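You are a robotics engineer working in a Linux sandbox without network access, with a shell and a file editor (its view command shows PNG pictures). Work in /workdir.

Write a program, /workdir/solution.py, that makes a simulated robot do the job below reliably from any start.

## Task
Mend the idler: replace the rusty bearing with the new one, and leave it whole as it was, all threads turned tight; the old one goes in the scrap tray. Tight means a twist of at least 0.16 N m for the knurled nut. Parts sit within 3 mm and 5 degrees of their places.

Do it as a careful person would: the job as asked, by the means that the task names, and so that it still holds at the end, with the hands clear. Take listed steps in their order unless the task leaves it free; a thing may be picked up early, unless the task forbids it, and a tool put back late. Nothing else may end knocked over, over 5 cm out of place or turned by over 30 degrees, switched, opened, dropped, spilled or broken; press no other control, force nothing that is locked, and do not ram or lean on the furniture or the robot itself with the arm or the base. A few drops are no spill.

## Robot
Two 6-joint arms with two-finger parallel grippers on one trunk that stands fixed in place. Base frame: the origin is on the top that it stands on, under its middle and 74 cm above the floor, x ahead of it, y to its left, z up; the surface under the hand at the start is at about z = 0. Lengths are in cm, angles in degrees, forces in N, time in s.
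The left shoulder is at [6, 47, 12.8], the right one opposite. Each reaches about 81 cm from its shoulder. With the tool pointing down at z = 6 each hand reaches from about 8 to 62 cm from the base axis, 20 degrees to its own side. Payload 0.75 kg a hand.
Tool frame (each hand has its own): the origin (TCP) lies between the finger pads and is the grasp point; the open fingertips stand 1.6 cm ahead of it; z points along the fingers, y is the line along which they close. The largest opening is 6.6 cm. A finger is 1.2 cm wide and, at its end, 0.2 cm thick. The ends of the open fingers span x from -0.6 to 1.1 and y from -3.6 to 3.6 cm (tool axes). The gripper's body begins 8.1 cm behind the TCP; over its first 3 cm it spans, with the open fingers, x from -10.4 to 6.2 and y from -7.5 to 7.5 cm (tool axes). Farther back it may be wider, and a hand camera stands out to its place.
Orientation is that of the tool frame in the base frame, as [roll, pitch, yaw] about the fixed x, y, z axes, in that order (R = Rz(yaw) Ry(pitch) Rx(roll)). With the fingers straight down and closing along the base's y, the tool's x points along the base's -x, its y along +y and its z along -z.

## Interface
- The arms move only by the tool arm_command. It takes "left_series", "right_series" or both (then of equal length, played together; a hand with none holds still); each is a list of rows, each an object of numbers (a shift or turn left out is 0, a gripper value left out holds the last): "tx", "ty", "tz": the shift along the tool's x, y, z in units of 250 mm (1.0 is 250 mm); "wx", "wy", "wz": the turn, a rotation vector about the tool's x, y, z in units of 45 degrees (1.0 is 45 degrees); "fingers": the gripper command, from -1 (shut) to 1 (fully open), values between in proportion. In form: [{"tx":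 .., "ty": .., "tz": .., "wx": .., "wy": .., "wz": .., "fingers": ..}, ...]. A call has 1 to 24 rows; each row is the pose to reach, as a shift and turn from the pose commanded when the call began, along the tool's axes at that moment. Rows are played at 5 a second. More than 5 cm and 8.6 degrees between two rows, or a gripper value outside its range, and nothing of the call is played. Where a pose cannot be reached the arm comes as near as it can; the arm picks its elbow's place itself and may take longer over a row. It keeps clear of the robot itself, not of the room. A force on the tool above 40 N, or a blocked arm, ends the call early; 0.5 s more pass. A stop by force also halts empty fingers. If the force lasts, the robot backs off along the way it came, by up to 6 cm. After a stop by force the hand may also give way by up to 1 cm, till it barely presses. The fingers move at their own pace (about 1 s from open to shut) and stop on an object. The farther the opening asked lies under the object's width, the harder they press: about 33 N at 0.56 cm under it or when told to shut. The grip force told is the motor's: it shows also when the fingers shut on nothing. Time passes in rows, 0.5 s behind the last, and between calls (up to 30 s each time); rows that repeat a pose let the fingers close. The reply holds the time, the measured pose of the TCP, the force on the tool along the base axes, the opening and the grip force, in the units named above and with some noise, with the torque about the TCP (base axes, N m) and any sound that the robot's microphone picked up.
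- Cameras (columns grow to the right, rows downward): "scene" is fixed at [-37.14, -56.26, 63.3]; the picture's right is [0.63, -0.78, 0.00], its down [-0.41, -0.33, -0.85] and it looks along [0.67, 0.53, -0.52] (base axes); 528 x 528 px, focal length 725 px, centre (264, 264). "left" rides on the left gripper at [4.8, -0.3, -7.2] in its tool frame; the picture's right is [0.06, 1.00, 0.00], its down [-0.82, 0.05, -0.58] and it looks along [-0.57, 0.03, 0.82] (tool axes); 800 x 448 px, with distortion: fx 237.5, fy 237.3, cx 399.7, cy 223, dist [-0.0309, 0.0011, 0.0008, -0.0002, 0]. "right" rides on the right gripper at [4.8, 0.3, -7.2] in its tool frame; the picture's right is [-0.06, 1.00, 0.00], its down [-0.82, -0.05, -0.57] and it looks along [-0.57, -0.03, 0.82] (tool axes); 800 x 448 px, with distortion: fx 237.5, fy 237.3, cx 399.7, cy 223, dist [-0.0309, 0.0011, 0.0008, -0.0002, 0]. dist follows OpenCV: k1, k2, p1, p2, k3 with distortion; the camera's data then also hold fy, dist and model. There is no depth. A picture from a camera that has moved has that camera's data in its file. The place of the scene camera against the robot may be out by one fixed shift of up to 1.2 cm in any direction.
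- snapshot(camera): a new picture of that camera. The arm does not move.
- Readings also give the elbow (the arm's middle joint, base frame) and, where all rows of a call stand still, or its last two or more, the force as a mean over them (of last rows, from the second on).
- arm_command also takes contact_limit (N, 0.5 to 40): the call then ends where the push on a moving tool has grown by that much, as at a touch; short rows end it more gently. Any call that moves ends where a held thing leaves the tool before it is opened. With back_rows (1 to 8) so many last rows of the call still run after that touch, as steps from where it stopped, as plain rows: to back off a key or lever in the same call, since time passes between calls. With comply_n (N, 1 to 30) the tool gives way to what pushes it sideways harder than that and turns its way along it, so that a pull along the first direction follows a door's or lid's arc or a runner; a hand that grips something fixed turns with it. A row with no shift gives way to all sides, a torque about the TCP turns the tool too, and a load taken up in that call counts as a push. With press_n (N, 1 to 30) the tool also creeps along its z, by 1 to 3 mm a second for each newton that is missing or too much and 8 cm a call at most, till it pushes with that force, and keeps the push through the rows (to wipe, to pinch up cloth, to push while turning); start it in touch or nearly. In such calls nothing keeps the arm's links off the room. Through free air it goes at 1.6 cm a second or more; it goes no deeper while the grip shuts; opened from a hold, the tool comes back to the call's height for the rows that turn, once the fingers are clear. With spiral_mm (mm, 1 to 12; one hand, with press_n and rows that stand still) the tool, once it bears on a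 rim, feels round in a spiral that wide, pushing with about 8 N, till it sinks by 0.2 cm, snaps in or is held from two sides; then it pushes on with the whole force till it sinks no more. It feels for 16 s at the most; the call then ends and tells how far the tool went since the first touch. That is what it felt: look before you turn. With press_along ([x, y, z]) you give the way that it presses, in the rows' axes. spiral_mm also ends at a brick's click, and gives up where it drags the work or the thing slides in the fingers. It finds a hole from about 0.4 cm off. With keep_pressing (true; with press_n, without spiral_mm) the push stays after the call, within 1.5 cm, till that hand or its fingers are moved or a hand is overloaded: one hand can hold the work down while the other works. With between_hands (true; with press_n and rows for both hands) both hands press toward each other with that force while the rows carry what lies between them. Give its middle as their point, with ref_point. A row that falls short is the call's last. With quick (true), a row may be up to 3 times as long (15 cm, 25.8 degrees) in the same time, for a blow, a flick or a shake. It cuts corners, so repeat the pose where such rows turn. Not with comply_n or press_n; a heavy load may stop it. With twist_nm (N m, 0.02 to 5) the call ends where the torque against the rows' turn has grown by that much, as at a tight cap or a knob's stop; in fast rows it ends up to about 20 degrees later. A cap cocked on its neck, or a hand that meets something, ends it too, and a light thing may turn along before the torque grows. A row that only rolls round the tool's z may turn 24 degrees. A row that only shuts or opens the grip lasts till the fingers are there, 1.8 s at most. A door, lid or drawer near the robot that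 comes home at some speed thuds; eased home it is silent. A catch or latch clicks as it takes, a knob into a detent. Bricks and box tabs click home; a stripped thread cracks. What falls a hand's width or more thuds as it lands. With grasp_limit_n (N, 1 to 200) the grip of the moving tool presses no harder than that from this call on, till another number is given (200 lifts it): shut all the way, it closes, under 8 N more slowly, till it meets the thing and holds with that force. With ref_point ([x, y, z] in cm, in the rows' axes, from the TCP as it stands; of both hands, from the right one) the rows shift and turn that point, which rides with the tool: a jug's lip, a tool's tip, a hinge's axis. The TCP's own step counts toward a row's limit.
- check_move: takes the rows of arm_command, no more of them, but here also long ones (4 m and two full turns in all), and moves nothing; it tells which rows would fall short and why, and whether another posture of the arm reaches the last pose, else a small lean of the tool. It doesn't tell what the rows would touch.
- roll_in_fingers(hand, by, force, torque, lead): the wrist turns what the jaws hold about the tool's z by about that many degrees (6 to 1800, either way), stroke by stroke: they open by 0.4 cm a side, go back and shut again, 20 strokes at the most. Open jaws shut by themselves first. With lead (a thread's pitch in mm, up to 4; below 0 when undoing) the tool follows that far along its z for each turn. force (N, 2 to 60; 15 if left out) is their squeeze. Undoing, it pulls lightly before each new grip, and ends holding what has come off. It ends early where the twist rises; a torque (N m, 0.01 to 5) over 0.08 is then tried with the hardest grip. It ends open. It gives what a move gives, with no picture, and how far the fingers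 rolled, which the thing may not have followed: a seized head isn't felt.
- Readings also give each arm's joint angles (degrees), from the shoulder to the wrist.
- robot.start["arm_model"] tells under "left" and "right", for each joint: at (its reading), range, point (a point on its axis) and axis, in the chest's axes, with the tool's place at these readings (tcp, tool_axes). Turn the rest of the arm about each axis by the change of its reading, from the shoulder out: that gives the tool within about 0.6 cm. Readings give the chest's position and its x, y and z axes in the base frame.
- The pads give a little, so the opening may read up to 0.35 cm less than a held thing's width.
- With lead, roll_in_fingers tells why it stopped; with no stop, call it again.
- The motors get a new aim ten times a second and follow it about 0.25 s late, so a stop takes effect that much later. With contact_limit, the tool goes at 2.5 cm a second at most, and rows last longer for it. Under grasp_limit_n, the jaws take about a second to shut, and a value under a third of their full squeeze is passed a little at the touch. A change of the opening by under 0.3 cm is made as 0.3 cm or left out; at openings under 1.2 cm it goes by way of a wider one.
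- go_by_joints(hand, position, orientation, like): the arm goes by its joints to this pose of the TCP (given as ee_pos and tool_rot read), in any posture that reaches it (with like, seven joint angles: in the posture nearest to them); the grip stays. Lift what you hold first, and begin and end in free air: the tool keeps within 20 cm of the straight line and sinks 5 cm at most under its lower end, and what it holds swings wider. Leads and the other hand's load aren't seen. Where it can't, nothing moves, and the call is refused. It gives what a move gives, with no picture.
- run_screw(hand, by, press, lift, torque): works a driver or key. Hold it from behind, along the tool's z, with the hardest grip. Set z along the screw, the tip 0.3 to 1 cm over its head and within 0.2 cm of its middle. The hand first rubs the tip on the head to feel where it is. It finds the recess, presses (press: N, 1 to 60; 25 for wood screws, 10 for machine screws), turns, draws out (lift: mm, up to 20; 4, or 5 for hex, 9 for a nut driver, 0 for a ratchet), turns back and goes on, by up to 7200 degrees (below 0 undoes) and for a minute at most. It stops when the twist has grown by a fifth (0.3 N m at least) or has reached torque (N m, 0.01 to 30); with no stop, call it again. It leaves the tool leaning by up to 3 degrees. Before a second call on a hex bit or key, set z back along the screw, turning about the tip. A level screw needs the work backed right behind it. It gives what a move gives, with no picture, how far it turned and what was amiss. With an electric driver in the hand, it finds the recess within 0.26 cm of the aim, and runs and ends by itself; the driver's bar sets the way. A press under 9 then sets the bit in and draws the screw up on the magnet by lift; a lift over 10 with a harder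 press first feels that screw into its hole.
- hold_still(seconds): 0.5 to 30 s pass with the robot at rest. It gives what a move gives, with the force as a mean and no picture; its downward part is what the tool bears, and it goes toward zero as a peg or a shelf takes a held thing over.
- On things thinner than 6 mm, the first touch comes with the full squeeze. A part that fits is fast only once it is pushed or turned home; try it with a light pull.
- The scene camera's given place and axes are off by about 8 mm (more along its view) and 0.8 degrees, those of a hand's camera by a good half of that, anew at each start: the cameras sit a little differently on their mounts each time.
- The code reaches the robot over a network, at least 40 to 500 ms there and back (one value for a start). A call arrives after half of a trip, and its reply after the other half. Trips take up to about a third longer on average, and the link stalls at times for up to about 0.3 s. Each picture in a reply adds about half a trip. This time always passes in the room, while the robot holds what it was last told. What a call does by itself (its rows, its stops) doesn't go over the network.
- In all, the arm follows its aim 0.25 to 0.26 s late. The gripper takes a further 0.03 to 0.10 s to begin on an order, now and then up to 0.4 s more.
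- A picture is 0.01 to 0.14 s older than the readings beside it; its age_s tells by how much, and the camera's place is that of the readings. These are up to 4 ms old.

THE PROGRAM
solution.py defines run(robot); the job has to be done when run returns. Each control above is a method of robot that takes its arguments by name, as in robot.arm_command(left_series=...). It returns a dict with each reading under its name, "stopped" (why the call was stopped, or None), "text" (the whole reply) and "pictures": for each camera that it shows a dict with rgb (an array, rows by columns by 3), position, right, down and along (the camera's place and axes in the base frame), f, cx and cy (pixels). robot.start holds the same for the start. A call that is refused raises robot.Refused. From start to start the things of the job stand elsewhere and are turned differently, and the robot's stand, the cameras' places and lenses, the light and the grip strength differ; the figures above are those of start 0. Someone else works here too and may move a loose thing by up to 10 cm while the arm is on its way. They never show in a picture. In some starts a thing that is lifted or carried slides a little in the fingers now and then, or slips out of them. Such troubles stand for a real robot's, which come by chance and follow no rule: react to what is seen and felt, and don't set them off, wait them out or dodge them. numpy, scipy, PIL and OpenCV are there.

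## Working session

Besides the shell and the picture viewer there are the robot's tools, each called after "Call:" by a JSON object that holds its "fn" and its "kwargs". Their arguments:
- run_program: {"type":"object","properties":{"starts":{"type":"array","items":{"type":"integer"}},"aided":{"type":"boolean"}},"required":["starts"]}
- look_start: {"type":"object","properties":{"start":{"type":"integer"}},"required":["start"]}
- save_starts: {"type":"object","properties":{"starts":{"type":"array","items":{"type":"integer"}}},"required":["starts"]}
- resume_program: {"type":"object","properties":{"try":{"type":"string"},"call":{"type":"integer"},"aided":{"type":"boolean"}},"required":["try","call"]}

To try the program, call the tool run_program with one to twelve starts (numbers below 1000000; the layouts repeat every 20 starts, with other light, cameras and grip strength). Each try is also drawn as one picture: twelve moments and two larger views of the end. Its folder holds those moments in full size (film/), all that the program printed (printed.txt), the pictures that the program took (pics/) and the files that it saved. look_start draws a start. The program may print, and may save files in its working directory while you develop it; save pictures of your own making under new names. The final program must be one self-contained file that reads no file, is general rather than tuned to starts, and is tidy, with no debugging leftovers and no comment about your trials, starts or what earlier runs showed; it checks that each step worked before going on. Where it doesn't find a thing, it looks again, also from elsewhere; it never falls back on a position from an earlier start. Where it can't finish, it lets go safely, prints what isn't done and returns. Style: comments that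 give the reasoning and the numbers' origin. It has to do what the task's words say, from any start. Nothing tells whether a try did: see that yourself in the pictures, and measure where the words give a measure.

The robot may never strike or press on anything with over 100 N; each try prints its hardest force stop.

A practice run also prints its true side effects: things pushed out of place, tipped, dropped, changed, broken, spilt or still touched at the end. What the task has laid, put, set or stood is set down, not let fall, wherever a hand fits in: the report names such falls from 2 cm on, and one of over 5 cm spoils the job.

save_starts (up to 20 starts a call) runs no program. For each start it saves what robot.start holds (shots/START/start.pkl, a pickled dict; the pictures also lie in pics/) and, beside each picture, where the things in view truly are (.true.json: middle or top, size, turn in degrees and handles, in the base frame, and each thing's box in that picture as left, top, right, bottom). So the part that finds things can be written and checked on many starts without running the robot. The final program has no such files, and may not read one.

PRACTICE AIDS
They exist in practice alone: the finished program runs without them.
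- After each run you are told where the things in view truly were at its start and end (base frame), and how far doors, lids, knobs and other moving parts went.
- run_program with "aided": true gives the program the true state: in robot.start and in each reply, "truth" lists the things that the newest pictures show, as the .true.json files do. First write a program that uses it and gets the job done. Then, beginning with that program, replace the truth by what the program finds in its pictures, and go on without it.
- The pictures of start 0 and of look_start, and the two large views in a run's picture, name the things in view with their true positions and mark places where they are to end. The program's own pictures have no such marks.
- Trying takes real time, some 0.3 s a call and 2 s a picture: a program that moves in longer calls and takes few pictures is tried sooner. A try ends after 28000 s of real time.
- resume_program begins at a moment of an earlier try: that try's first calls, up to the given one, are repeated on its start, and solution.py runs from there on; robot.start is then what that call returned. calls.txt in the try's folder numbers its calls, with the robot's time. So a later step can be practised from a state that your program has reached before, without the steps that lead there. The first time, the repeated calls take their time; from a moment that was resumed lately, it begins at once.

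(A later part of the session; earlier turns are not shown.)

View /workdir/tmp/m.png

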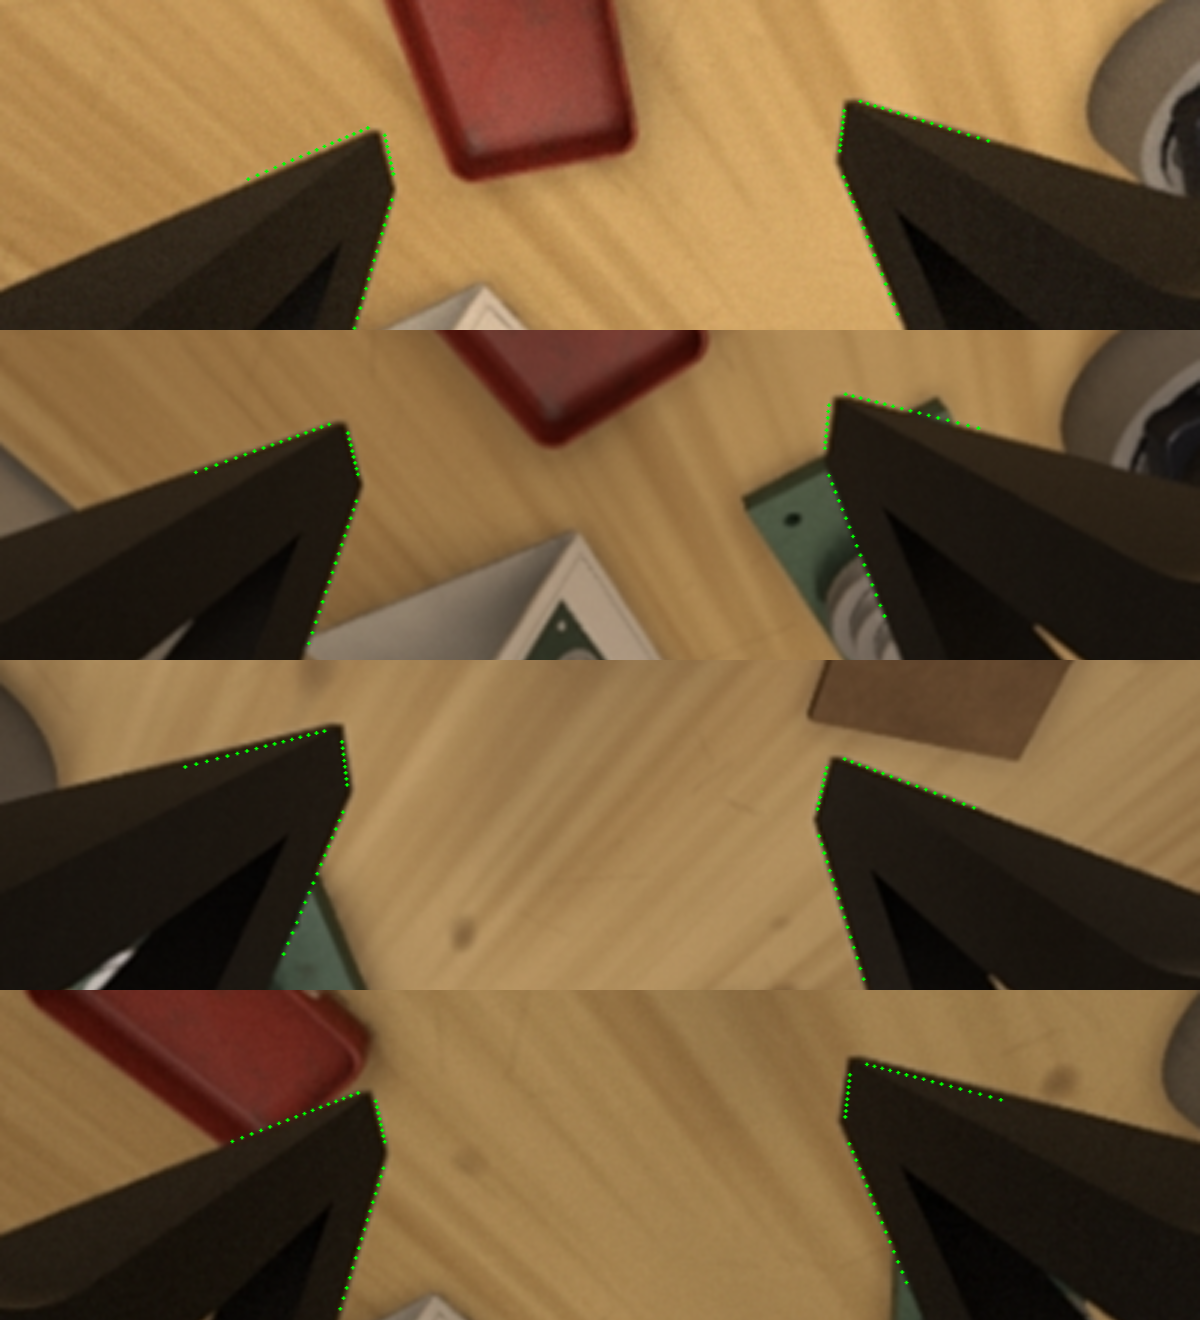

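```bash
cd /workdir && wc -l src/*.py && cat src/a_geo.py src/b_vis.py
```

```text
  140 src/a_geo.py
  331 src/b_vis.py
  301 src/c_arm.py
  836 src/d_job.py
 1608 total
"""Mend the idler: nut off, pulley stack off, swap the bearing, stack on, nut tight.

The joints are soft and their readings are some degrees out, while the parts fit
the shaft to a fraction of a millimetre. So each arm calibrates itself on the
bracket's plate, seen by its hand camera, and measures every part it holds with
that same camera. Lengths are in cm, angles in degrees, poses are 4 x 4 matrices.
"""
from collections import namedtuple
from contextlib import suppress
from itertools import product

import cv2
import numpy as np
from numpy.linalg import inv, norm
from scipy.ndimage import distance_transform_edt, gaussian_filter1d
from scipy.spatial.transform import Rotation


class Trouble(Exception):
    """A step did not work."""


# ------------------------------------------------------------------ geometry

def rx(angle):
    c, s = np.cos(np.radians(angle)), np.sin(np.radians(angle))
    return np.array([[1, 0, 0], [0, c, -s], [0, s, c]])


def ry(angle):
    c, s = np.cos(np.radians(angle)), np.sin(np.radians(angle))
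    return np.array([[c, 0, s], [0, 1, 0], [-s, 0, c]])


def rz(angle):
    c, s = np.cos(np.radians(angle)), np.sin(np.radians(angle))
    return np.array([[c, -s, 0], [s, c, 0], [0, 0, 1]])


def pose(turn=None, place=(0, 0, 0)):
    M = np.eye(4)
    M[:3, 3] = place
    if turn is not None:
        M[:3, :3] = turn
    return M


def rotvec(M):
    return Rotation.from_matrix(M[:3, :3]).as_rotvec(degrees=True)


def twist(x):
    """The pose made of a shift x[:3] and a rotation vector x[3:]."""
    return pose(Rotation.from_rotvec(x[3:], degrees=True).as_matrix(), x[:3])


def gap(A, B):
    """Shift and rotation vector from A to B, in A's axes."""
    D = inv(A) @ B
    return np.r_[D[:3, 3], rotvec(D)]


def carry(M, points):
    return np.asarray(points, float) @ M[:3, :3].T + M[:3, 3]


def raised(M, dz):
    return pose(None, [0, 0, dz]) @ M


def at_height(M, z):
    return raised(M, z - M[2, 3])


def azimuth(v):
    return np.degrees(np.arctan2(v[1], v[0]))


def wrap(angle):
    return (angle + 180) % 360 - 180


def lean(M):
    """Angle between the z axis of M and the vertical."""
    return np.degrees(np.arccos(min(1., abs(M[2, 2]))))


def pointing_down(yaw, tilt=0.):
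    """Tool axes: the hand camera toward `yaw`, the fingers tilted away from it."""
    return rz(yaw) @ np.diag([1., -1, -1]) @ ry(-tilt)


# ---------------------------------------------------------------- kinematics
# Link lengths are those of robot.start["arm_model"]. The upper arm has a kink.

SHOULDER = {'left': np.array([6, 47, 12.8]), 'right': np.array([6, -47, 12.8])}
UPPER_ARM, KINK, FOREARM, HAND = 30.585, 11.227, 30.0, 19.98
ROLL_LIMIT = 166  # the wrist rolls to 170 either way


def links(side, q):
    frames = [pose(rz(q[0]), SHOULDER[side])]
    for step in (pose(ry(q[1])), pose(ry(q[2]), ry(KINK) @ [0, 0, UPPER_ARM]), pose(rz(q[3])),
                 pose(ry(q[4]), [0, 0, FOREARM]), pose(rz(q[5]), [0, 0, HAND])):
        frames.append(frames[-1] @ step)
    return frames


def forward(side, q):
    return links(side, q)[-1]


def jacobian(side, q):
    """Shift and turn of the TCP in base axes for one degree of each joint."""
    frames = links(side, q)
    J = np.zeros((6, 6))
    for i, (F, k) in enumerate(zip(frames, (2, 1, 1, 2, 1, 2))):
        J[:, i] = np.r_[np.radians(np.cross(F[:3, k], frames[-1][:3, 3] - F[:3, 3])), F[:3, k]]
    return J


def backward(side, M):
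    """Joint angles, elbow up, that put the TCP at M."""
    wrist = M[:3, 3] - HAND * M[:3, 2] - SHOULDER[side]
    d = norm(wrist)

    def corner(a, b, opposite):
        return np.degrees(np.arccos(np.clip((a * a + b * b - opposite ** 2) / (2 * a * b), -1, 1)))

    q0 = azimuth(wrist)
    q1 = azimuth([wrist[2], norm(wrist[:2])]) - corner(UPPER_ARM, d, FOREARM) - KINK
    q2 = 180 - corner(UPPER_ARM, FOREARM, d) + KINK
    W = (rz(q0) @ ry(q1 + q2)).T @ M[:3, :3]
    return np.array([q0, q1, q2, azimuth(W[:, 2]), np.degrees(np.arccos(W[2, 2])),
                     azimuth([-W[2, 0], W[2, 1]])])


def read_pose(reply, side):
    turn = Rotation.from_euler('xyz', reply[side + '_tool_rot'], degrees=True)
    return pose(turn.as_matrix(), reply[side + '_ee_pos'])


# ---------------------------------------------------------------- the things
# Sizes were measured with the hand cameras. A part's frame lies in the middle of
# its underside. `rings` are its sharp circular edges as (radius, height), `solid`
# the cylinders (radius, from, to) that can hide them, `grip` the height of the
# fingertips when it is held, `width` the opening read then, and `seat` the height
# of its underside on the shaft. Only the nut shows other rings from `below`.

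Part = namedtuple('Part', 'name rings solid grip width seat colour below', defaults=[()])
NUT = Part('nut', ((1.365, 1.53), (.405, 1.53)), ((1.365, .5, 1.53), (.8, 0, 1.53)), .6, 2.55, 10.1, 'grey',
           ((1.365, .5), (.8, 0), (.49, 0)))
WASHER = Part('washer', ((1.605, .4), (.46, .4)), ((1.605, 0, .4),), 0, 3.05, 9.67, 'grey')
NEW = Part('new bearing', ((1.48, 1.1), (.62, 1.1)), ((1.48, 0, 1.1),), .25, 2.85, 2.8, 'grey')
OLD = NEW._replace(name='rusty bearing', colour='red')
# The pulley is gripped by its hub. The bush and the washer ride on it, fenced in by the fingers.
STACK = Part('pulley', ((4.41, 1.42), (3.635, 2.87), (2.81, 4.12), (1.605, 6.17)),
             ((4.41, 0, 1.42), (3.635, 1.42, 2.87), (2.81, 2.87, 4.12), (1.605, 4.12, 6.17)), 4.35, 3.28, 3.9, 'grey')
BARE_PULLEY = STACK._replace(rings=STACK.rings[:3])
# Between the jaws the washer has play, and the new bearing is near enough to show its chamfers.
WHEN_HELD = {STACK: BARE_PULLEY, NEW: NEW._replace(rings=((1.445, 1.1), (.66, 1.1)))}

PLATE, BOARD, TRAY = (8., 5.2, 1.65), (7., 5., .9), (6., 4.5, 2.6)  # half length, half width, top
PEG, TRAY_FLOOR = (.6, 1.5), .4  # radius and top of the peg in the board's middle
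PLATE_FOOT = .38  # the plate's sides end this far above the table
PLATE_HOLES = [(a * 6.2, b * 3.4) for a in (-1, 1) for b in (-1, 1)]
SHAFT = [(2.2, 1.65, 2.8), (.6, 2.8, 10.9)]
SHAFT_STEP, STUD_TOP = 9.8, 10.9

# Outline of the +y finger's end as the hand camera sees it, in tool axes with the
# jaws shut, and the middle of the fingertips, which is the point that is steered.
FINGER = np.array([[1.37, 1.64, -1.44], [.89, .01, 1.56], [-.11, -.01, 1.40], [-1.21, .30, -1.48]])
TIP = np.array([.38, 0, 1.5])


# -------------------------------------------------------------------- vision
# In this section M is always the pose of the thing in the camera's frame.

class Picture:
    """A picture with its lens. Colours are judged against the table's wood,
    which takes out the camera's colour cast and the light's strength."""

    def __init__(self, data):
        self.image = data['rgb'].astype(np.float32)
        U, _, Vt = np.linalg.svd(np.array([data['right'], data['down'], data['along']], float).T)
        self.told = pose(U @ Vt, data['position'])
        self.focal = np.array([data['f'], data.get('fy', data['f'])])
        self.centre = np.array([data['cx'], data['cy']])
        self.distortion = np.array(data.get('dist', np.zeros(5)), float)
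        self.blind = np.zeros(self.image.shape[:2], np.uint8)
        some = self.image[::3, ::3].reshape(-1, 3) + 1
        red, yellow = np.log(some[:, 0] / some[:, 1]), np.log(some[:, 1] / some[:, 2])
        wooden = (yellow > .35) & (yellow < 1) & (red > .05) & (red < .45) & (some[:, 0] > 70)
        self.wood = np.median(some[wooden], 0) if wooden.sum() > 50 else np.array([150., 120, 75])

    def tones(self, rgb):
        """Brightness, redness and yellowness as logarithms; wood has 0 for each."""
        L = np.log((np.maximum(rgb, 0) + 3) / (self.wood + 3))
        return L[..., 1], L[..., 0] - L[..., 1], L[..., 1] - L[..., 2]

    def project(self, P):
        z = np.maximum(P[..., 2], 1e-3)
        x, y = P[..., 0] / z, P[..., 1] / z
        k1, k2, p1, p2, k3 = self.distortion
        r2 = np.minimum(x * x + y * y, 6)
        g = 1 + r2 * (k1 + r2 * (k2 + r2 * k3))
        return np.stack([x * g + 2 * p1 * x * y + p2 * (r2 + 2 * x * x),
                         y * g + 2 * p2 * x * y + p1 * (r2 + 2 * y * y)], -1) * self.focal + self.centre

    def sample(self, uv):
        uv = uv.astype(np.float32)
        return cv2.remap(self.image, uv[..., 0], uv[..., 1], cv2.INTER_CUBIC, borderMode=cv2.BORDER_REPLICATE)

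    def shows(self, uv, margin=4):
        """Which of these pixels lie in the picture and not behind the fingers."""
        rows, columns = self.blind.shape
        u, v = np.clip(uv[..., 0], 0, columns - 1), np.clip(uv[..., 1], 0, rows - 1)
        return ((u > margin) & (u < columns - 1 - margin) & (v > margin) & (v < rows - 1 - margin)
                & (self.blind[v.astype(int), u.astype(int)] == 0))

    def blank_fingers(self, mount, opening):
        for sign in (-1, 1):
            outline = np.vstack([[1.9, 3.3, -4.3], FINGER, [-2.1, .5, -4.]])
            uv = self.project(carry(inv(mount), (outline + [0, opening / 2, 0]) * [1, sign, 1]))
            edge = self.centre[0] + sign * 900
            cv2.fillPoly(self.blind, [np.int32(np.r_[uv, [[uv[-1, 0], 600], [edge, 600], [edge, uv[0, 1]]]])], 1)
        self.blind = cv2.dilate(self.blind, np.ones((7, 7), np.uint8))

    def plan(self, M, z, half, cell):
        """The plane at height z of frame M seen from above: its tones, which cells
        the picture shows, and the cells' coordinates along either axis."""
        grid = np.arange(-half, half + cell / 2, cell)
        X, Y = np.meshgrid(grid, grid)
        P = carry(M, np.stack([X, Y, np.full_like(X, z)], -1))
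        uv = self.project(P)
        seen = self.shows(uv, 1) & (P[..., 2] > .3 * norm(P, axis=-1))
        return self.tones(cv2.GaussianBlur(self.sample(uv), (0, 0), .8)), seen, grid


def painted(tones, colour):
    """Which pixels have this colour; each limit lies midway between neighbours."""
    bright, red, yellow = tones
    green = (.5 * yellow - red > .14) & (bright > -1.5)
    if colour == 'green':
        return green
    if colour == 'red':
        return (red > .3) & (bright > -2.3)
    if colour == 'grey':
        return (yellow < -.22) & (red < .1) & (bright > -1.4) & ~green
    warm = (red > -.12) & (red < .25) & (yellow > -.15)
    if colour == 'brown':
        return warm & (red > .03) & (bright < -.35)
    return warm & (bright > -.9)


def blurred(mask, kernel):
    """The share of the kernel that the mask fills, for every place."""
    kernel = kernel.astype(np.float32)
    return cv2.filter2D(mask.astype(np.float32), -1, kernel / kernel.sum(), borderType=cv2.BORDER_CONSTANT)


def find_slab(picture, M, size, colour, half, yaws, cell=.25):
    """Place and yaw, in frame M, of a coloured oblong with wood round it, and a
    score that is 1 where all of that is seen."""
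    length, width, top = size
    tones, seen, grid = picture.plan(M, top, half, cell)
    own = seen & painted(tones, colour)
    sign = own * 1. - (seen & painted(tones, 'wood') & ~own)
    X, Y = np.meshgrid(*[cell * np.arange(-(11 // cell), 11 // cell + 1)] * 2)
    best = -np.inf, None
    for yaw in yaws:
        u, v = np.abs(np.tensordot(rz(yaw)[:2, :2].T, [X, Y], 1))
        inner = (u < length) & (v < width)
        rim = (u < length + 1.2) & (v < width + 1.2) & ~inner
        score = .7 * blurred(sign, inner) - .3 * blurred(sign, rim)
        i, j = np.unravel_index(score.argmax(), score.shape)
        if score[i, j] > best[0]:
            best = score[i, j], pose(rz(yaw), [grid[j], grid[i], 0])
    return best[::-1]


def circle(radius, z, count, middle=(0, 0)):
    """Points and tangents of a level circle."""
    a = np.arange(count) * 2 * np.pi / count
    c, s, flat = np.cos(a), np.sin(a), np.zeros(count)
    return np.c_[middle[0] + radius * c, middle[1] + radius * s, flat + z], np.c_[-s, c, flat]


def hidden(P, eye, cylinders, grow=0.):
    """Which points the cylinders round the z axis hide from the eye."""
    d = eye - P
    d[np.abs(d[:, 2]) < 1e-9, 2] = 1e-9
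    nearest = -(P[:, :2] * d[:, :2]).sum(1) / np.maximum((d[:, :2] ** 2).sum(1), 1e-9)
    out = np.zeros(len(P), bool)
    for radius, low, high in cylinders:
        ends = np.sort([(low + .01 - P[:, 2]) / d[:, 2], (high - .01 - P[:, 2]) / d[:, 2]], 0).clip(0, 1)
        t = np.clip(nearest, *ends)
        out |= (ends[1] > ends[0]) & (norm(P[:, :2] + t[:, None] * d[:, :2], axis=1) < radius + grow - .002)
    return out


def across(picture, M, P, tangents):
    """Pixels of edge points, and the edge's normal there."""
    uv = picture.project(carry(M, P))
    t = picture.project(carry(M, P + .01 * tangents)) - uv
    return uv, np.c_[-t[:, 1], t[:, 0]] / (norm(t, axis=1)[:, None] + 1e-12)


def find_edges(picture, M, P, tangents, span, strength):
    """Looks `span` pixels to either side of each edge point for the peak of
    strength(colours, their slope). Gives its pixel, the normal and its height."""
    uv, n = across(picture, M, P, tangents)
    s = np.arange(-span - 4, span + 4.01, .5)
    line, along = uv[:, None] + s[None, :, None] * n[:, None], n[:, None, ::-1] * [1, -1]
    colours = sum(picture.sample(line + k * along) for k in (-.8, 0, .8)) / 3
    g = strength(colours, 2 * gaussian_filter1d(colours, 1.2, axis=1, order=1))
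    peak = (g >= np.roll(g, 1, 1)) & (g >= np.roll(g, -1, 1)) & (np.abs(s) <= span)
    k = np.where(peak, g * np.exp(-.5 * (s / (1.2 * span)) ** 2), -1e9).argmax(1).clip(1, len(s) - 2)
    i = np.arange(len(P))
    a, b, c = g[i, k - 1], g[i, k], g[i, k + 1]
    offset = s[k] + .5 * np.clip(.5 * (a - c) / np.minimum(a - 2 * b + c, -1e-6), -.5, .5)
    return uv + offset[:, None] * n, n, b * peak[i, k]


def brighter(colours, slope):
    return slope[..., 0]


def any_change(colours, slope):
    return norm(slope, axis=2) / (norm(colours.mean(1), axis=1)[:, None] + 25)


def align(picture, M, P, pixels, normals, span, guess, weight):
    """Robust least squares: the pose that brings the points P onto the edges found,
    held toward `guess` by `weight`. Also the misses and the pose's information."""
    def misses(M):
        return ((picture.project(carry(M, P)) - pixels) * normals).sum(1)

    for _ in range(4):
        r = misses(M)
        J = np.array([(misses(M @ step) - r) / 1e-3 for step in SMALL_STEPS]).T
        w = 1 / max(span / 4, .6) ** 2 / (1 + (r / max(span / 6, .3)) ** 2)
        information = J.T @ (J * w[:, None])
        M = M @ twist(-np.linalg.solve(information + weight, J.T @ (w * r) + weight @ gap(guess, M)))
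    return M, np.abs(misses(M)), information


SMALL_STEPS = [twist(e * 1e-3) for e in np.eye(6)]


def within(*spread):
    return np.diag(1 / np.array(spread, float) ** 2)


def fit_plate(picture, M, guess, weight, spans, cylinders):
    """Fits the bracket's outline and its four holes. Gives the pose, its
    information, and whether enough of the outline was found."""
    def green_to_wood(colours, slope):
        _, red, yellow = picture.tones(gaussian_filter1d(colours, 1.5, axis=1))
        fits = (np.roll(red, 6, 1) < -.17) & (np.roll(red, -5, 1) > -.12) & (np.roll(yellow, -5, 1) > -.15)
        return slope[..., 0] * fits

    def clear(P, grow):
        return ~hidden(P, eye, cylinders, grow) & picture.shows(picture.project(carry(M, P)))

    for span in spans:
        eye, P, tangents = inv(M)[:3, 3], [], []
        for k in range(4):
            out, half = PLATE[k % 2], PLATE[1 - k % 2]
            normal, along = rz(90 * k).T[:2]
            # A side that faces the camera meets the wood at its foot.
            z = PLATE_FOOT if eye @ normal > out else PLATE[2]
            s = np.arange(.4 - half, half - .39, .3)
            P.append(normal * out + s[:, None] * along + [0, 0, z])
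            tangents.append(np.tile(along, (len(s), 1)))
        P, tangents = np.vstack(P), np.vstack(tangents)
        due = clear(P, .25)
        if due.sum() < 25:
            return M, None, False
        pixels, normals, strength = find_edges(picture, M, P[due], tangents[due], span, green_to_wood)
        good = (strength > 3) & picture.shows(pixels)
        found = [(P[due][good], pixels[good], normals[good])]
        for hole in PLATE_HOLES if span <= 3 else ():
            P, tangents = circle(.44, PLATE[2], 8, hole)
            if clear(P, .15).all():
                pixels, normals, strength = find_edges(picture, M, P, tangents, 1.5, lambda c, slope: slope[..., 1])
                if strength.min() > 5:
                    found.append((P, pixels, normals))
        M, miss, information = align(picture, M, *map(np.vstack, zip(*found)), span, guess, weight)
    return M, information, (miss[:good.sum()] < .6).sum() >= max(25, .6 * due.sum())


def outline(picture, M, part):
    """The points of a part's rings that can be seen, with their tangents. Rings seen
    nearly edge-on are left out, as any straight edge would fit them."""
    eye = inv(M)[:3, 3]
    rings = part.below if part.below and eye[2] < 0 else part.rings
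    P, tangents = map(np.vstack, zip(*(circle(r, z, int(16 + 20 * min(r, 2))) for r, z in rings)))
    seen = (~hidden(P, eye, part.solid) & picture.shows(picture.project(carry(M, P)))
            & (np.abs(eye[2] - P[:, 2]) > .35 * norm(eye - P, axis=1)))
    return P[seen], tangents[seen]


def fit_part(picture, part, guess, spread, search=0.):
    """Fits a part's rings, first trying level shifts of up to `search` cm.
    Gives the pose and the share of the visible rings that lies on edges."""
    M = guess
    P, tangents = outline(picture, M, part)
    if len(P) < 25:
        return M, 0.
    if search:
        pixel = norm(M[:3, 3]) / picture.focal[0]
        grid = np.arange(-search, search + pixel, max(1.5 * pixel, search / 20))
        shifts = np.array([[x, y, 0] for x in grid for y in grid])
        n, uv = across(picture, M, P, tangents)[1], picture.project(carry(M, P + shifts[:, None]))
        a, b = picture.sample(uv + 1.5 * n), picture.sample(uv - 1.5 * n)
        score = np.minimum(norm(a - b, axis=2) / (norm(a + b, axis=2) + 50), .15).mean(1)
        M = M @ pose(None, shifts[score.argmax()])
    for span in (4, 2.5, 1.5):
        P, tangents = outline(picture, M, part)
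        if len(P) < 25:
            return M, 0.
        pixels, normals, strength = find_edges(picture, M, P, tangents, span, any_change)
        good = strength > .04
        M, miss, _ = align(picture, M, P[good], pixels[good], normals[good], span, guess, within(*spread))
    return M, np.exp(-.5 * (miss / .45) ** 2).sum() / len(P)


def postures(part, face):
    """How a part may lie with the middle of its upper face at this place: flat, propped up, or on its head."""
    axes = [np.eye(3)] + [rz(yaw) @ ry(30) for yaw in range(0, 360, 90) if part is not STACK]
    poses = [pose(axis, face) @ pose(None, [0, 0, -part.solid[-1][2]]) for axis in axes]
    return poses + [pose(rx(180), face)] * bool(part.below)


def upper_face(part, M):
    return carry(M, [0, 0, part.solid[-1][2] * (M[2, 2] > 0)])


def find_blobs(picture, M, part, half, cell=.25):
    """Places in frame M where a disc of the part's colour stands out, best first."""
    radius, _, top = part.solid[0]
    tones, seen, grid = picture.plan(M, top, half, cell)
    mask = seen & painted(tones, part.colour)
    r = np.hypot(*np.meshgrid(*[cell * np.arange(-((radius + 1.5) // cell), (radius + 1.5) // cell + 1)] * 2))
    score = blurred(mask, (r < radius) & (r > .4 * radius)) - blurred(mask, (r > radius + .4) & (r < radius + 1.3))
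    peaks = np.argwhere((score == cv2.dilate(score, np.ones((9, 9)))) & (score > .25))
    return [np.array([grid[j], grid[i], 0]) for i, j in sorted(peaks, key=lambda p: -score[tuple(p)])[:6]]


def fit_fingers(picture, mount, opening):
    """Corrects the camera's place on the gripper from the fingers' outline, dark
    against the table. Gives None where the outline isn't clear."""
    P, tangents = [], []
    for sign in (-1, 1):
        V = (FINGER + [0, opening / 2, 0]) * [1, sign, 1]
        for k, stretch in enumerate(((.35, .92, 16), (.2, .8, 8), (.08, .8, 16))):
            d = V[k + 1] - V[k]
            P.append(V[k] + np.linspace(*stretch)[:, None] * d)
            tangents.append(np.tile(sign * d / norm(d), (stretch[2], 1)))
    P, tangents, M = np.vstack(P), np.vstack(tangents), inv(mount)
    grid = np.arange(-1.5, 1.51, .15)
    shifts = np.array(np.meshgrid(grid, grid, grid[::2])).reshape(3, -1).T
    n, uv = across(picture, M, P, tangents)[1], picture.project(carry(M, P)[None] + shifts[:, None])
    a, b = picture.sample(uv + 3 * n)[..., 0], picture.sample(uv - 3 * n)[..., 0]
    M = pose(None, shifts[np.clip((a - b) / (a + b + 20), -.25, .25).mean(1).argmax()]) @ M
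    for span in (5, 3, 2):
        pixels, normals, strength = find_edges(picture, M, P, tangents, span, brighter)
        good = strength > 4
        M, miss, _ = align(picture, M, P[good], pixels[good], normals[good], span, M, within(9, 9, 9, 1e-4, 1e-4, 1e-4))
    return inv(M) if (miss < .7).sum() > .72 * len(P) else None
```

```bash
cd /workdir && cat src/c_arm.py
```

```text
# ------------------------------------------------------------------- one arm

class Arm:
    """One arm, steered by where its fingertips truly are.

    A Kalman filter on sightings of the bracket estimates `errors`: 0-5 the joints'
    zero offsets, 6-8 the camera's turn on its mount, 9 the hand's length, 10-15 the
    shift and turn that remain in the present posture, 16-18 the bracket's shift and
    yaw. The joints trail their commands by gravity and friction; `lag` leads them
    by as much, so it has to know the `way` that each joint last turned.
    """
    POSTURE = np.array([.1, .1, .1, .15, .15, .15])
    SPRING = np.radians([43, 265, 227, 10, 37, 10])  # N m for a degree between command and reading
    REACH = 59.7  # shoulder to wrist; nearer to 60.6, where the elbow is straight, fine moves go astray

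    def __init__(self, robot, side):
        self.robot, self.side = robot, side
        self.part = self.held = None  # what the jaws hold, and its pose in the hand
        self.first_opening = self.first_held = None  # as they were when the jaws shut
        self.lost = None  # a part that has slipped out and is yet to be traced
        self.anchor = self.sighted_at = None
        self.load = 0.
        self.lean_back = 17  # keeps the elbow over the arm's foot; a wall may stand right behind that
        self.way = np.array([0, 1, 1, 0, 0, 0.])
        self.take(robot.start)
        self.resync()
        self.mount = inv(read_pose(robot.start, side)) @ Picture(robot.start['pictures'][side]).told
        self.errors = np.zeros(19)
        self.errors[9] = .15
        self.doubt = np.diag(np.r_[1, .5, .5, 2.2, 2.2, 2.2, .35, .35, .1, .15, self.POSTURE, 0, 0, 0] ** 2)

    # Where things are

    def tool(self, errors=None):
        e = self.errors if errors is None else errors
        M = forward(self.side, self.q + e[:6]) @ pose(None, TIP + [0, 0, e[9]])
        return pose(twist(e[10:16])[:3, :3] @ M[:3, :3], M[:3, 3] + e[10:13])

    def lens(self, errors=None):
        e = self.errors if errors is None else errors
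        return twist(np.r_[0, 0, 0, e[6:9]]) @ pose(None, -TIP) @ self.mount

    def camera(self, errors=None):
        return self.tool(errors) @ self.lens(errors)

    def bracket(self, errors=None):
        e = self.errors if errors is None else errors
        return self.anchor @ pose(rz(e[18]), [e[16], e[17], 0])

    def expect_bracket(self, M):
        """Starts afresh from a rough pose of the bracket."""
        self.anchor = M
        self.errors[16:] = self.doubt[16:] = self.doubt[:, 16:] = 0
        self.doubt[16:, 16:] = np.diag([2., 2, 6]) ** 2

    def on_shaft(self, z):
        return pose(None, self.bracket()[:3, 3] + [0, 0, z])

    def joints_for(self, M):
        e = self.errors
        M = pose(twist(e[10:16])[:3, :3].T @ M[:3, :3], M[:3, 3] - e[10:13])
        return backward(self.side, M @ pose(None, -TIP - [0, 0, e[9]])) - e[:6]

    def heading(self, place):
        """The yaw at which the wrist is in the middle of its roll."""
        return azimuth(SHOULDER[self.side][:2] - place[:2])

    def distance(self, place):
        return norm(SHOULDER[self.side][:2] - place[..., :2], axis=-1)

    def behind_post(self, place):
        """The post stands 47 cm from the shoulder: an arm stretched that far has to stay ahead of it."""
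        return (self.distance(place) > 36) & (place[..., 0] < 6)

    def reaches(self, M, spare=0.):
        _, shoulder, elbow = self.joints_for(M)[:3]
        stretch = (UPPER_ARM + FOREARM) * np.cos(np.radians(elbow - KINK) / 2)
        return shoulder > -self.lean_back and elbow > KINK and stretch < self.REACH - spare

    def leaned_in(self, M, spare=0.):
        """M, turned about the fingertips as far as it takes to reach it."""
        axis = rz(self.heading(M[:3, 3])) @ [0, 1 if self.distance(M[:3, 3]) > 35 else -1, 0]
        for tilt in np.arange(0, 46, .25):
            leaned = pose(twist(np.r_[0, 0, 0, tilt * axis])[:3, :3] @ M[:3, :3], M[:3, 3])
            if self.reaches(leaned, spare):
                return leaned
        raise Trouble(f'the {self.side} arm cannot reach {np.round(M[:3, 3])}')

    # Seeing

    def snap(self):
        picture = Picture(self.robot.snapshot(camera=self.side)['pictures'][self.side])
        picture.blank_fingers(self.mount, self.opening)
        return picture

    def sight(self, picture, cylinders, moved=.03, start=None):
        """Updates `errors` from the bracket's plate, which may have slid by about
        `moved` since it was last seen. Tells whether the plate was found."""
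        if self.sighted_at is not None:
            # What was learnt about one posture fades over some 25 cm of travel.
            keep = np.exp(-.03 - norm(gap(self.sighted_at, self.tool()) * [1, 1, 1, .2, .2, .2]) / 25)
            fade = np.r_[np.ones(10), np.full(6, keep), np.ones(3)]
            self.errors, self.doubt = self.errors * fade, self.doubt * np.outer(fade, fade)
            self.doubt[10:16, 10:16] += np.diag(self.POSTURE ** 2) * (1 - keep ** 2)
        self.sighted_at = self.tool()
        doubt = self.doubt + np.diag(np.r_[np.zeros(16), moved, moved, 8 * moved] ** 2)

        def expected(errors):
            return inv(self.camera(errors)) @ self.bracket(errors)

        guess = expected(self.errors)
        J = np.array([gap(guess, expected(self.errors + e * 1e-3)) / 1e-3 for e in np.eye(19)]).T
        S = J @ doubt @ J.T
        start, spans = (guess, (6, 3, 2)) if start is None else (start, (10, 6, 3, 2))
        M, information, found = fit_plate(picture, start, guess, inv(S), spans, cylinders)
        if found:
            gain = doubt @ J.T @ inv(S)
            for _ in range(3):
                self.errors = self.errors + gain @ gap(expected(self.errors), M)
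            self.doubt = doubt - gain @ (S - inv(inv(S) + information)) @ gain.T
        return found

    # Commands

    def take(self, reply):
        self.q = backward(self.side, read_pose(reply, self.side))
        self.opening, self.stopped = reply[self.side + '_opening'], reply.get('stopped')
        self.twist = reply[self.side + '_wrist_torque'][2]

    def check_grip(self):
        """The jaws close in when a part slips out. After the pulley they may stop on its washer, 0.25 narrower."""
        if self.part and self.opening < self.first_opening - (.15 if self.part is STACK else .5):
            self.lost, self.part, self.load = self.part, None, 0.
            if self.lost is STACK and self.opening > WASHER.width - .3:
                self.part, self.first_opening = WASHER, self.opening
                self.held = self.first_held = self.held @ pose(None, [0, 0, WASHER.seat - STACK.seat])
            raise Trouble(f'the {self.lost.name} slipped out of the {self.side} hand')

    def give(self, q):
        """Degrees by which the joints give way to 1 N pulling the hand down."""
        return np.degrees(jacobian(self.side, q)[2]) / 100 / self.SPRING

    def lag(self, q, way):
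        """Command minus reading, measured in slow moves of each joint both ways."""
        back = np.array([-.16, -1.4 - 1.6 * np.sin(np.radians(q[1] + KINK)), -.85, -.17, -.25, -.22])
        forth = np.array([.16, -.12, .08, .17, .25, .22])
        return (back + forth) / 2 + way * (forth - back) / 2 + self.load * self.give(q)

    def resync(self):
        self.command = self.q + self.lag(self.q, self.way)

    def call(self, rows, **options):
        try:
            self.take(self.robot.arm_command(**{self.side + '_series': rows}, **options))
        except self.robot.Refused as refusal:
            raise Trouble(f'a move was refused ({refusal})') from refusal
        if self.stopped:
            self.resync()
            if 'blocked' in self.stopped and self.q[1] < -9:
                self.lean_back = min(self.lean_back, -self.q[1] - 4)
        self.check_grip()

    def send(self, commands, quick=False):
        """Plays joint commands, with rows put between where a step would be refused."""
        path, last = [], self.command
        for q in commands:
            step = gap(forward(self.side, last), forward(self.side, q))
            count = int(max(norm(step[:3]) / 4.5, norm(step[3:]) / (24 if quick else 8))) + 1
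            path += list(np.linspace(last, q, count + 1)[1:])
            last = q
        for first in range(0, len(path), 24):
            origin = forward(self.side, self.command)
            steps = [gap(origin, forward(self.side, q)) / [25, 25, 25, 45, 45, 45] for q in path[first:first + 24]]
            self.command = path[first:first + 24][-1]
            self.call([dict(zip(('tx', 'ty', 'tz', 'wx', 'wy', 'wz'), step.tolist())) for step in steps], quick=quick)
            if self.stopped:
                return
        if np.abs(self.command - self.q).max() > 8:
            self.resync()

    def play(self, poses, free=True):
        """Takes the fingertips through these poses, leaning the hand where it must. In free
        air, a miss at the end means that the command is not where it was thought to be."""
        commands, last, command, run = [], self.q, self.command, np.zeros(6)
        for M in poses:
            q = self.joints_for(self.leaned_in(M))
            q[5] = np.clip(last[5] + wrap(q[5] - last[5]), -ROLL_LIMIT, ROLL_LIMIT)
            moves = np.abs(q - last) > .02
            way = np.where(moves, np.sign(q - last), self.way)
            run = np.where(way == self.way, run, 0) + np.abs(q - last) * moves
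            self.way, last = way, np.where(moves, q, last)
            command = np.where(moves, q + self.lag(q, way), command)
            command[2] = max(command[2], KINK + 6)
            commands.append(command)
        self.send(commands + [command])
        if free and not self.stopped:
            miss = self.q + self.lag(self.q, self.way) - self.command
            self.command = np.clip(self.command + miss * (run > .3) * np.where(np.abs(miss) > .5, .8, .3),
                                   self.q + self.lag(self.q, -1) - .5, self.q + self.lag(self.q, 1) + .5)

    def line(self, A, B, step):
        """Poses from A to B, easing in and out. The roll goes the way round that
        stays within the wrist's range."""
        rolls = [self.joints_for(M)[5] for M in (A, B)]
        A, B = A @ pose(rz(-rolls[0])), B @ pose(rz(-rolls[1]))
        d = gap(A, B)
        count = int(max(norm(d[:3]) / step, (norm(d[3:]) + abs(rolls[1] - rolls[0])) / 7)) + 1
        shares = np.arange(1, count + 1) / count
        if count > 2:
            shares = np.r_[.4 / count, shares[:-1], 1 - .45 / count, 1 - .15 / count, 1]
        return [A @ twist(d * k) @ pose(rz(rolls[0] + k * (rolls[1] - rolls[0]))) for k in shares]

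    def move(self, goal, step=1., free=True):
        self.play(self.line(self.tool(), goal, step), free)

    def rise(self, dz, step=1.):
        self.move(raised(self.tool(), dz), step)

    def settle(self, goal, level=.05, upright=.12):
        """Nudges the fingertips to within `level` sideways and `upright` in height."""
        goal = self.leaned_in(goal)
        for _ in range(9):
            miss = gap(self.tool(), goal)
            if norm(miss[:2]) < level and abs(miss[2]) < upright and norm(miss[3:5]) < 15 * level:
                return
            self.nudge(goal, upright)

    def nudge(self, goal, upright):
        """Each joint that is stirred adds scatter, more so if it has to turn back,
        so the set of joints with the least expected miss is chosen."""
        weight = np.array([1, 1, .06 / upright, .08, .08, .03])
        J, now = jacobian(self.side, self.q) * weight[:, None], self.tool()
        miss = np.r_[goal[:3, 3] - now[:3, 3], rotvec(goal @ inv(now))] * weight
        options = []
        for choice in range(1, 64):
            used, d = (choice >> np.arange(6) & 1) > 0, np.zeros(6)
            d[used] = np.linalg.solve(J[:, used].T @ J[:, used] + 3e-4 * np.eye(used.sum()), J[:, used].T @ miss)
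            scatter = np.where(np.sign(d) == self.way, 1, 1.5) * [.06, .09, .1, .07, .12, .1] * used
            options.append((norm(J @ d - miss) ** 2 + norm(J * scatter) ** 2, choice, d))
        d = min(options)[2]
        way = np.where(d != 0, np.sign(d), self.way)
        change = .85 * d + .9 * (self.lag(self.q, way) - self.lag(self.q, self.way))
        self.way = way
        self.send([self.command + k * change for k in (.7, 1, 1)])

    def lower(self, goal, step=.15, slack=.22):
        """Goes down to the goal in steps. Tells whether something bore the hand first."""
        z = self.tool()[2, 3]
        while z > goal[2, 3] + .01:
            z = max(z - step, goal[2, 3])
            self.play([at_height(goal, z)], free=False)
            if self.stopped or self.tool()[2, 3] > z + slack:
                return True
        return False

    def set_way(self, change):
        """Leads each joint by its friction for this change; one that hardly turns by less."""
        self.way = np.clip(3 * change / np.abs(change).max(), -1, 1)

    def press(self, newtons):
        """Bears down on what the hand holds, or below 0 pulls up, beyond the joints' friction."""
        self.set_way(self.joints_for(raised(self.tool(), -np.sign(newtons))) - self.q)
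        self.send([self.q + self.lag(self.q, self.way) - newtons * self.give(self.q)] * 2)

    def roll(self, by, step=20., **options):
        """Turns the last joint alone, clockwise from above, and tells how far it went."""
        before = self.q[5]
        by = np.clip(before + by, -ROLL_LIMIT, ROLL_LIMIT) - before
        count = min(int(abs(by) / step) + 1, 23)
        self.command = self.command + [0, 0, 0, 0, 0, by]
        self.way[5] = np.sign(by)
        self.call([dict(wz=float(by * min(k / count, 1) / 45)) for k in range(1, count + 2)], **options)
        return self.q[5] - before

    def jaws(self, width, **options):
        self.call([dict(fingers=float(np.clip(width / 3.3 - 1, -1, 1)))] * 3, **options)

    def grip(self, part, M, newtons):
        """Shuts on a part at M, and tells whether the jaws stopped at its width."""
        self.jaws(0, grasp_limit_n=newtons)
        if abs(self.opening - part.width) > .3:
            return False
        # The jaws centre the part and square it along their y.
        D = inv(self.tool()) @ M
        self.held = pose(np.diag([1., -1, -1]) @ ry(azimuth([-D[2, 2], D[0, 2]])), D[:3, 3] * [1, 0, 1])
        self.part, self.first_opening, self.first_held = part, self.opening, self.held
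        return True

    def release(self, width):
        self.part = None
        self.jaws(width)
        self.load = 0.

    def let_go(self, width):
        """Takes the push off the hand first, so that it doesn't jump as the jaws open."""
        self.load = 0.
        self.way[1:3] = 0
        self.send([self.q + self.lag(self.q, self.way)] * 2)
        self.release(width)
```

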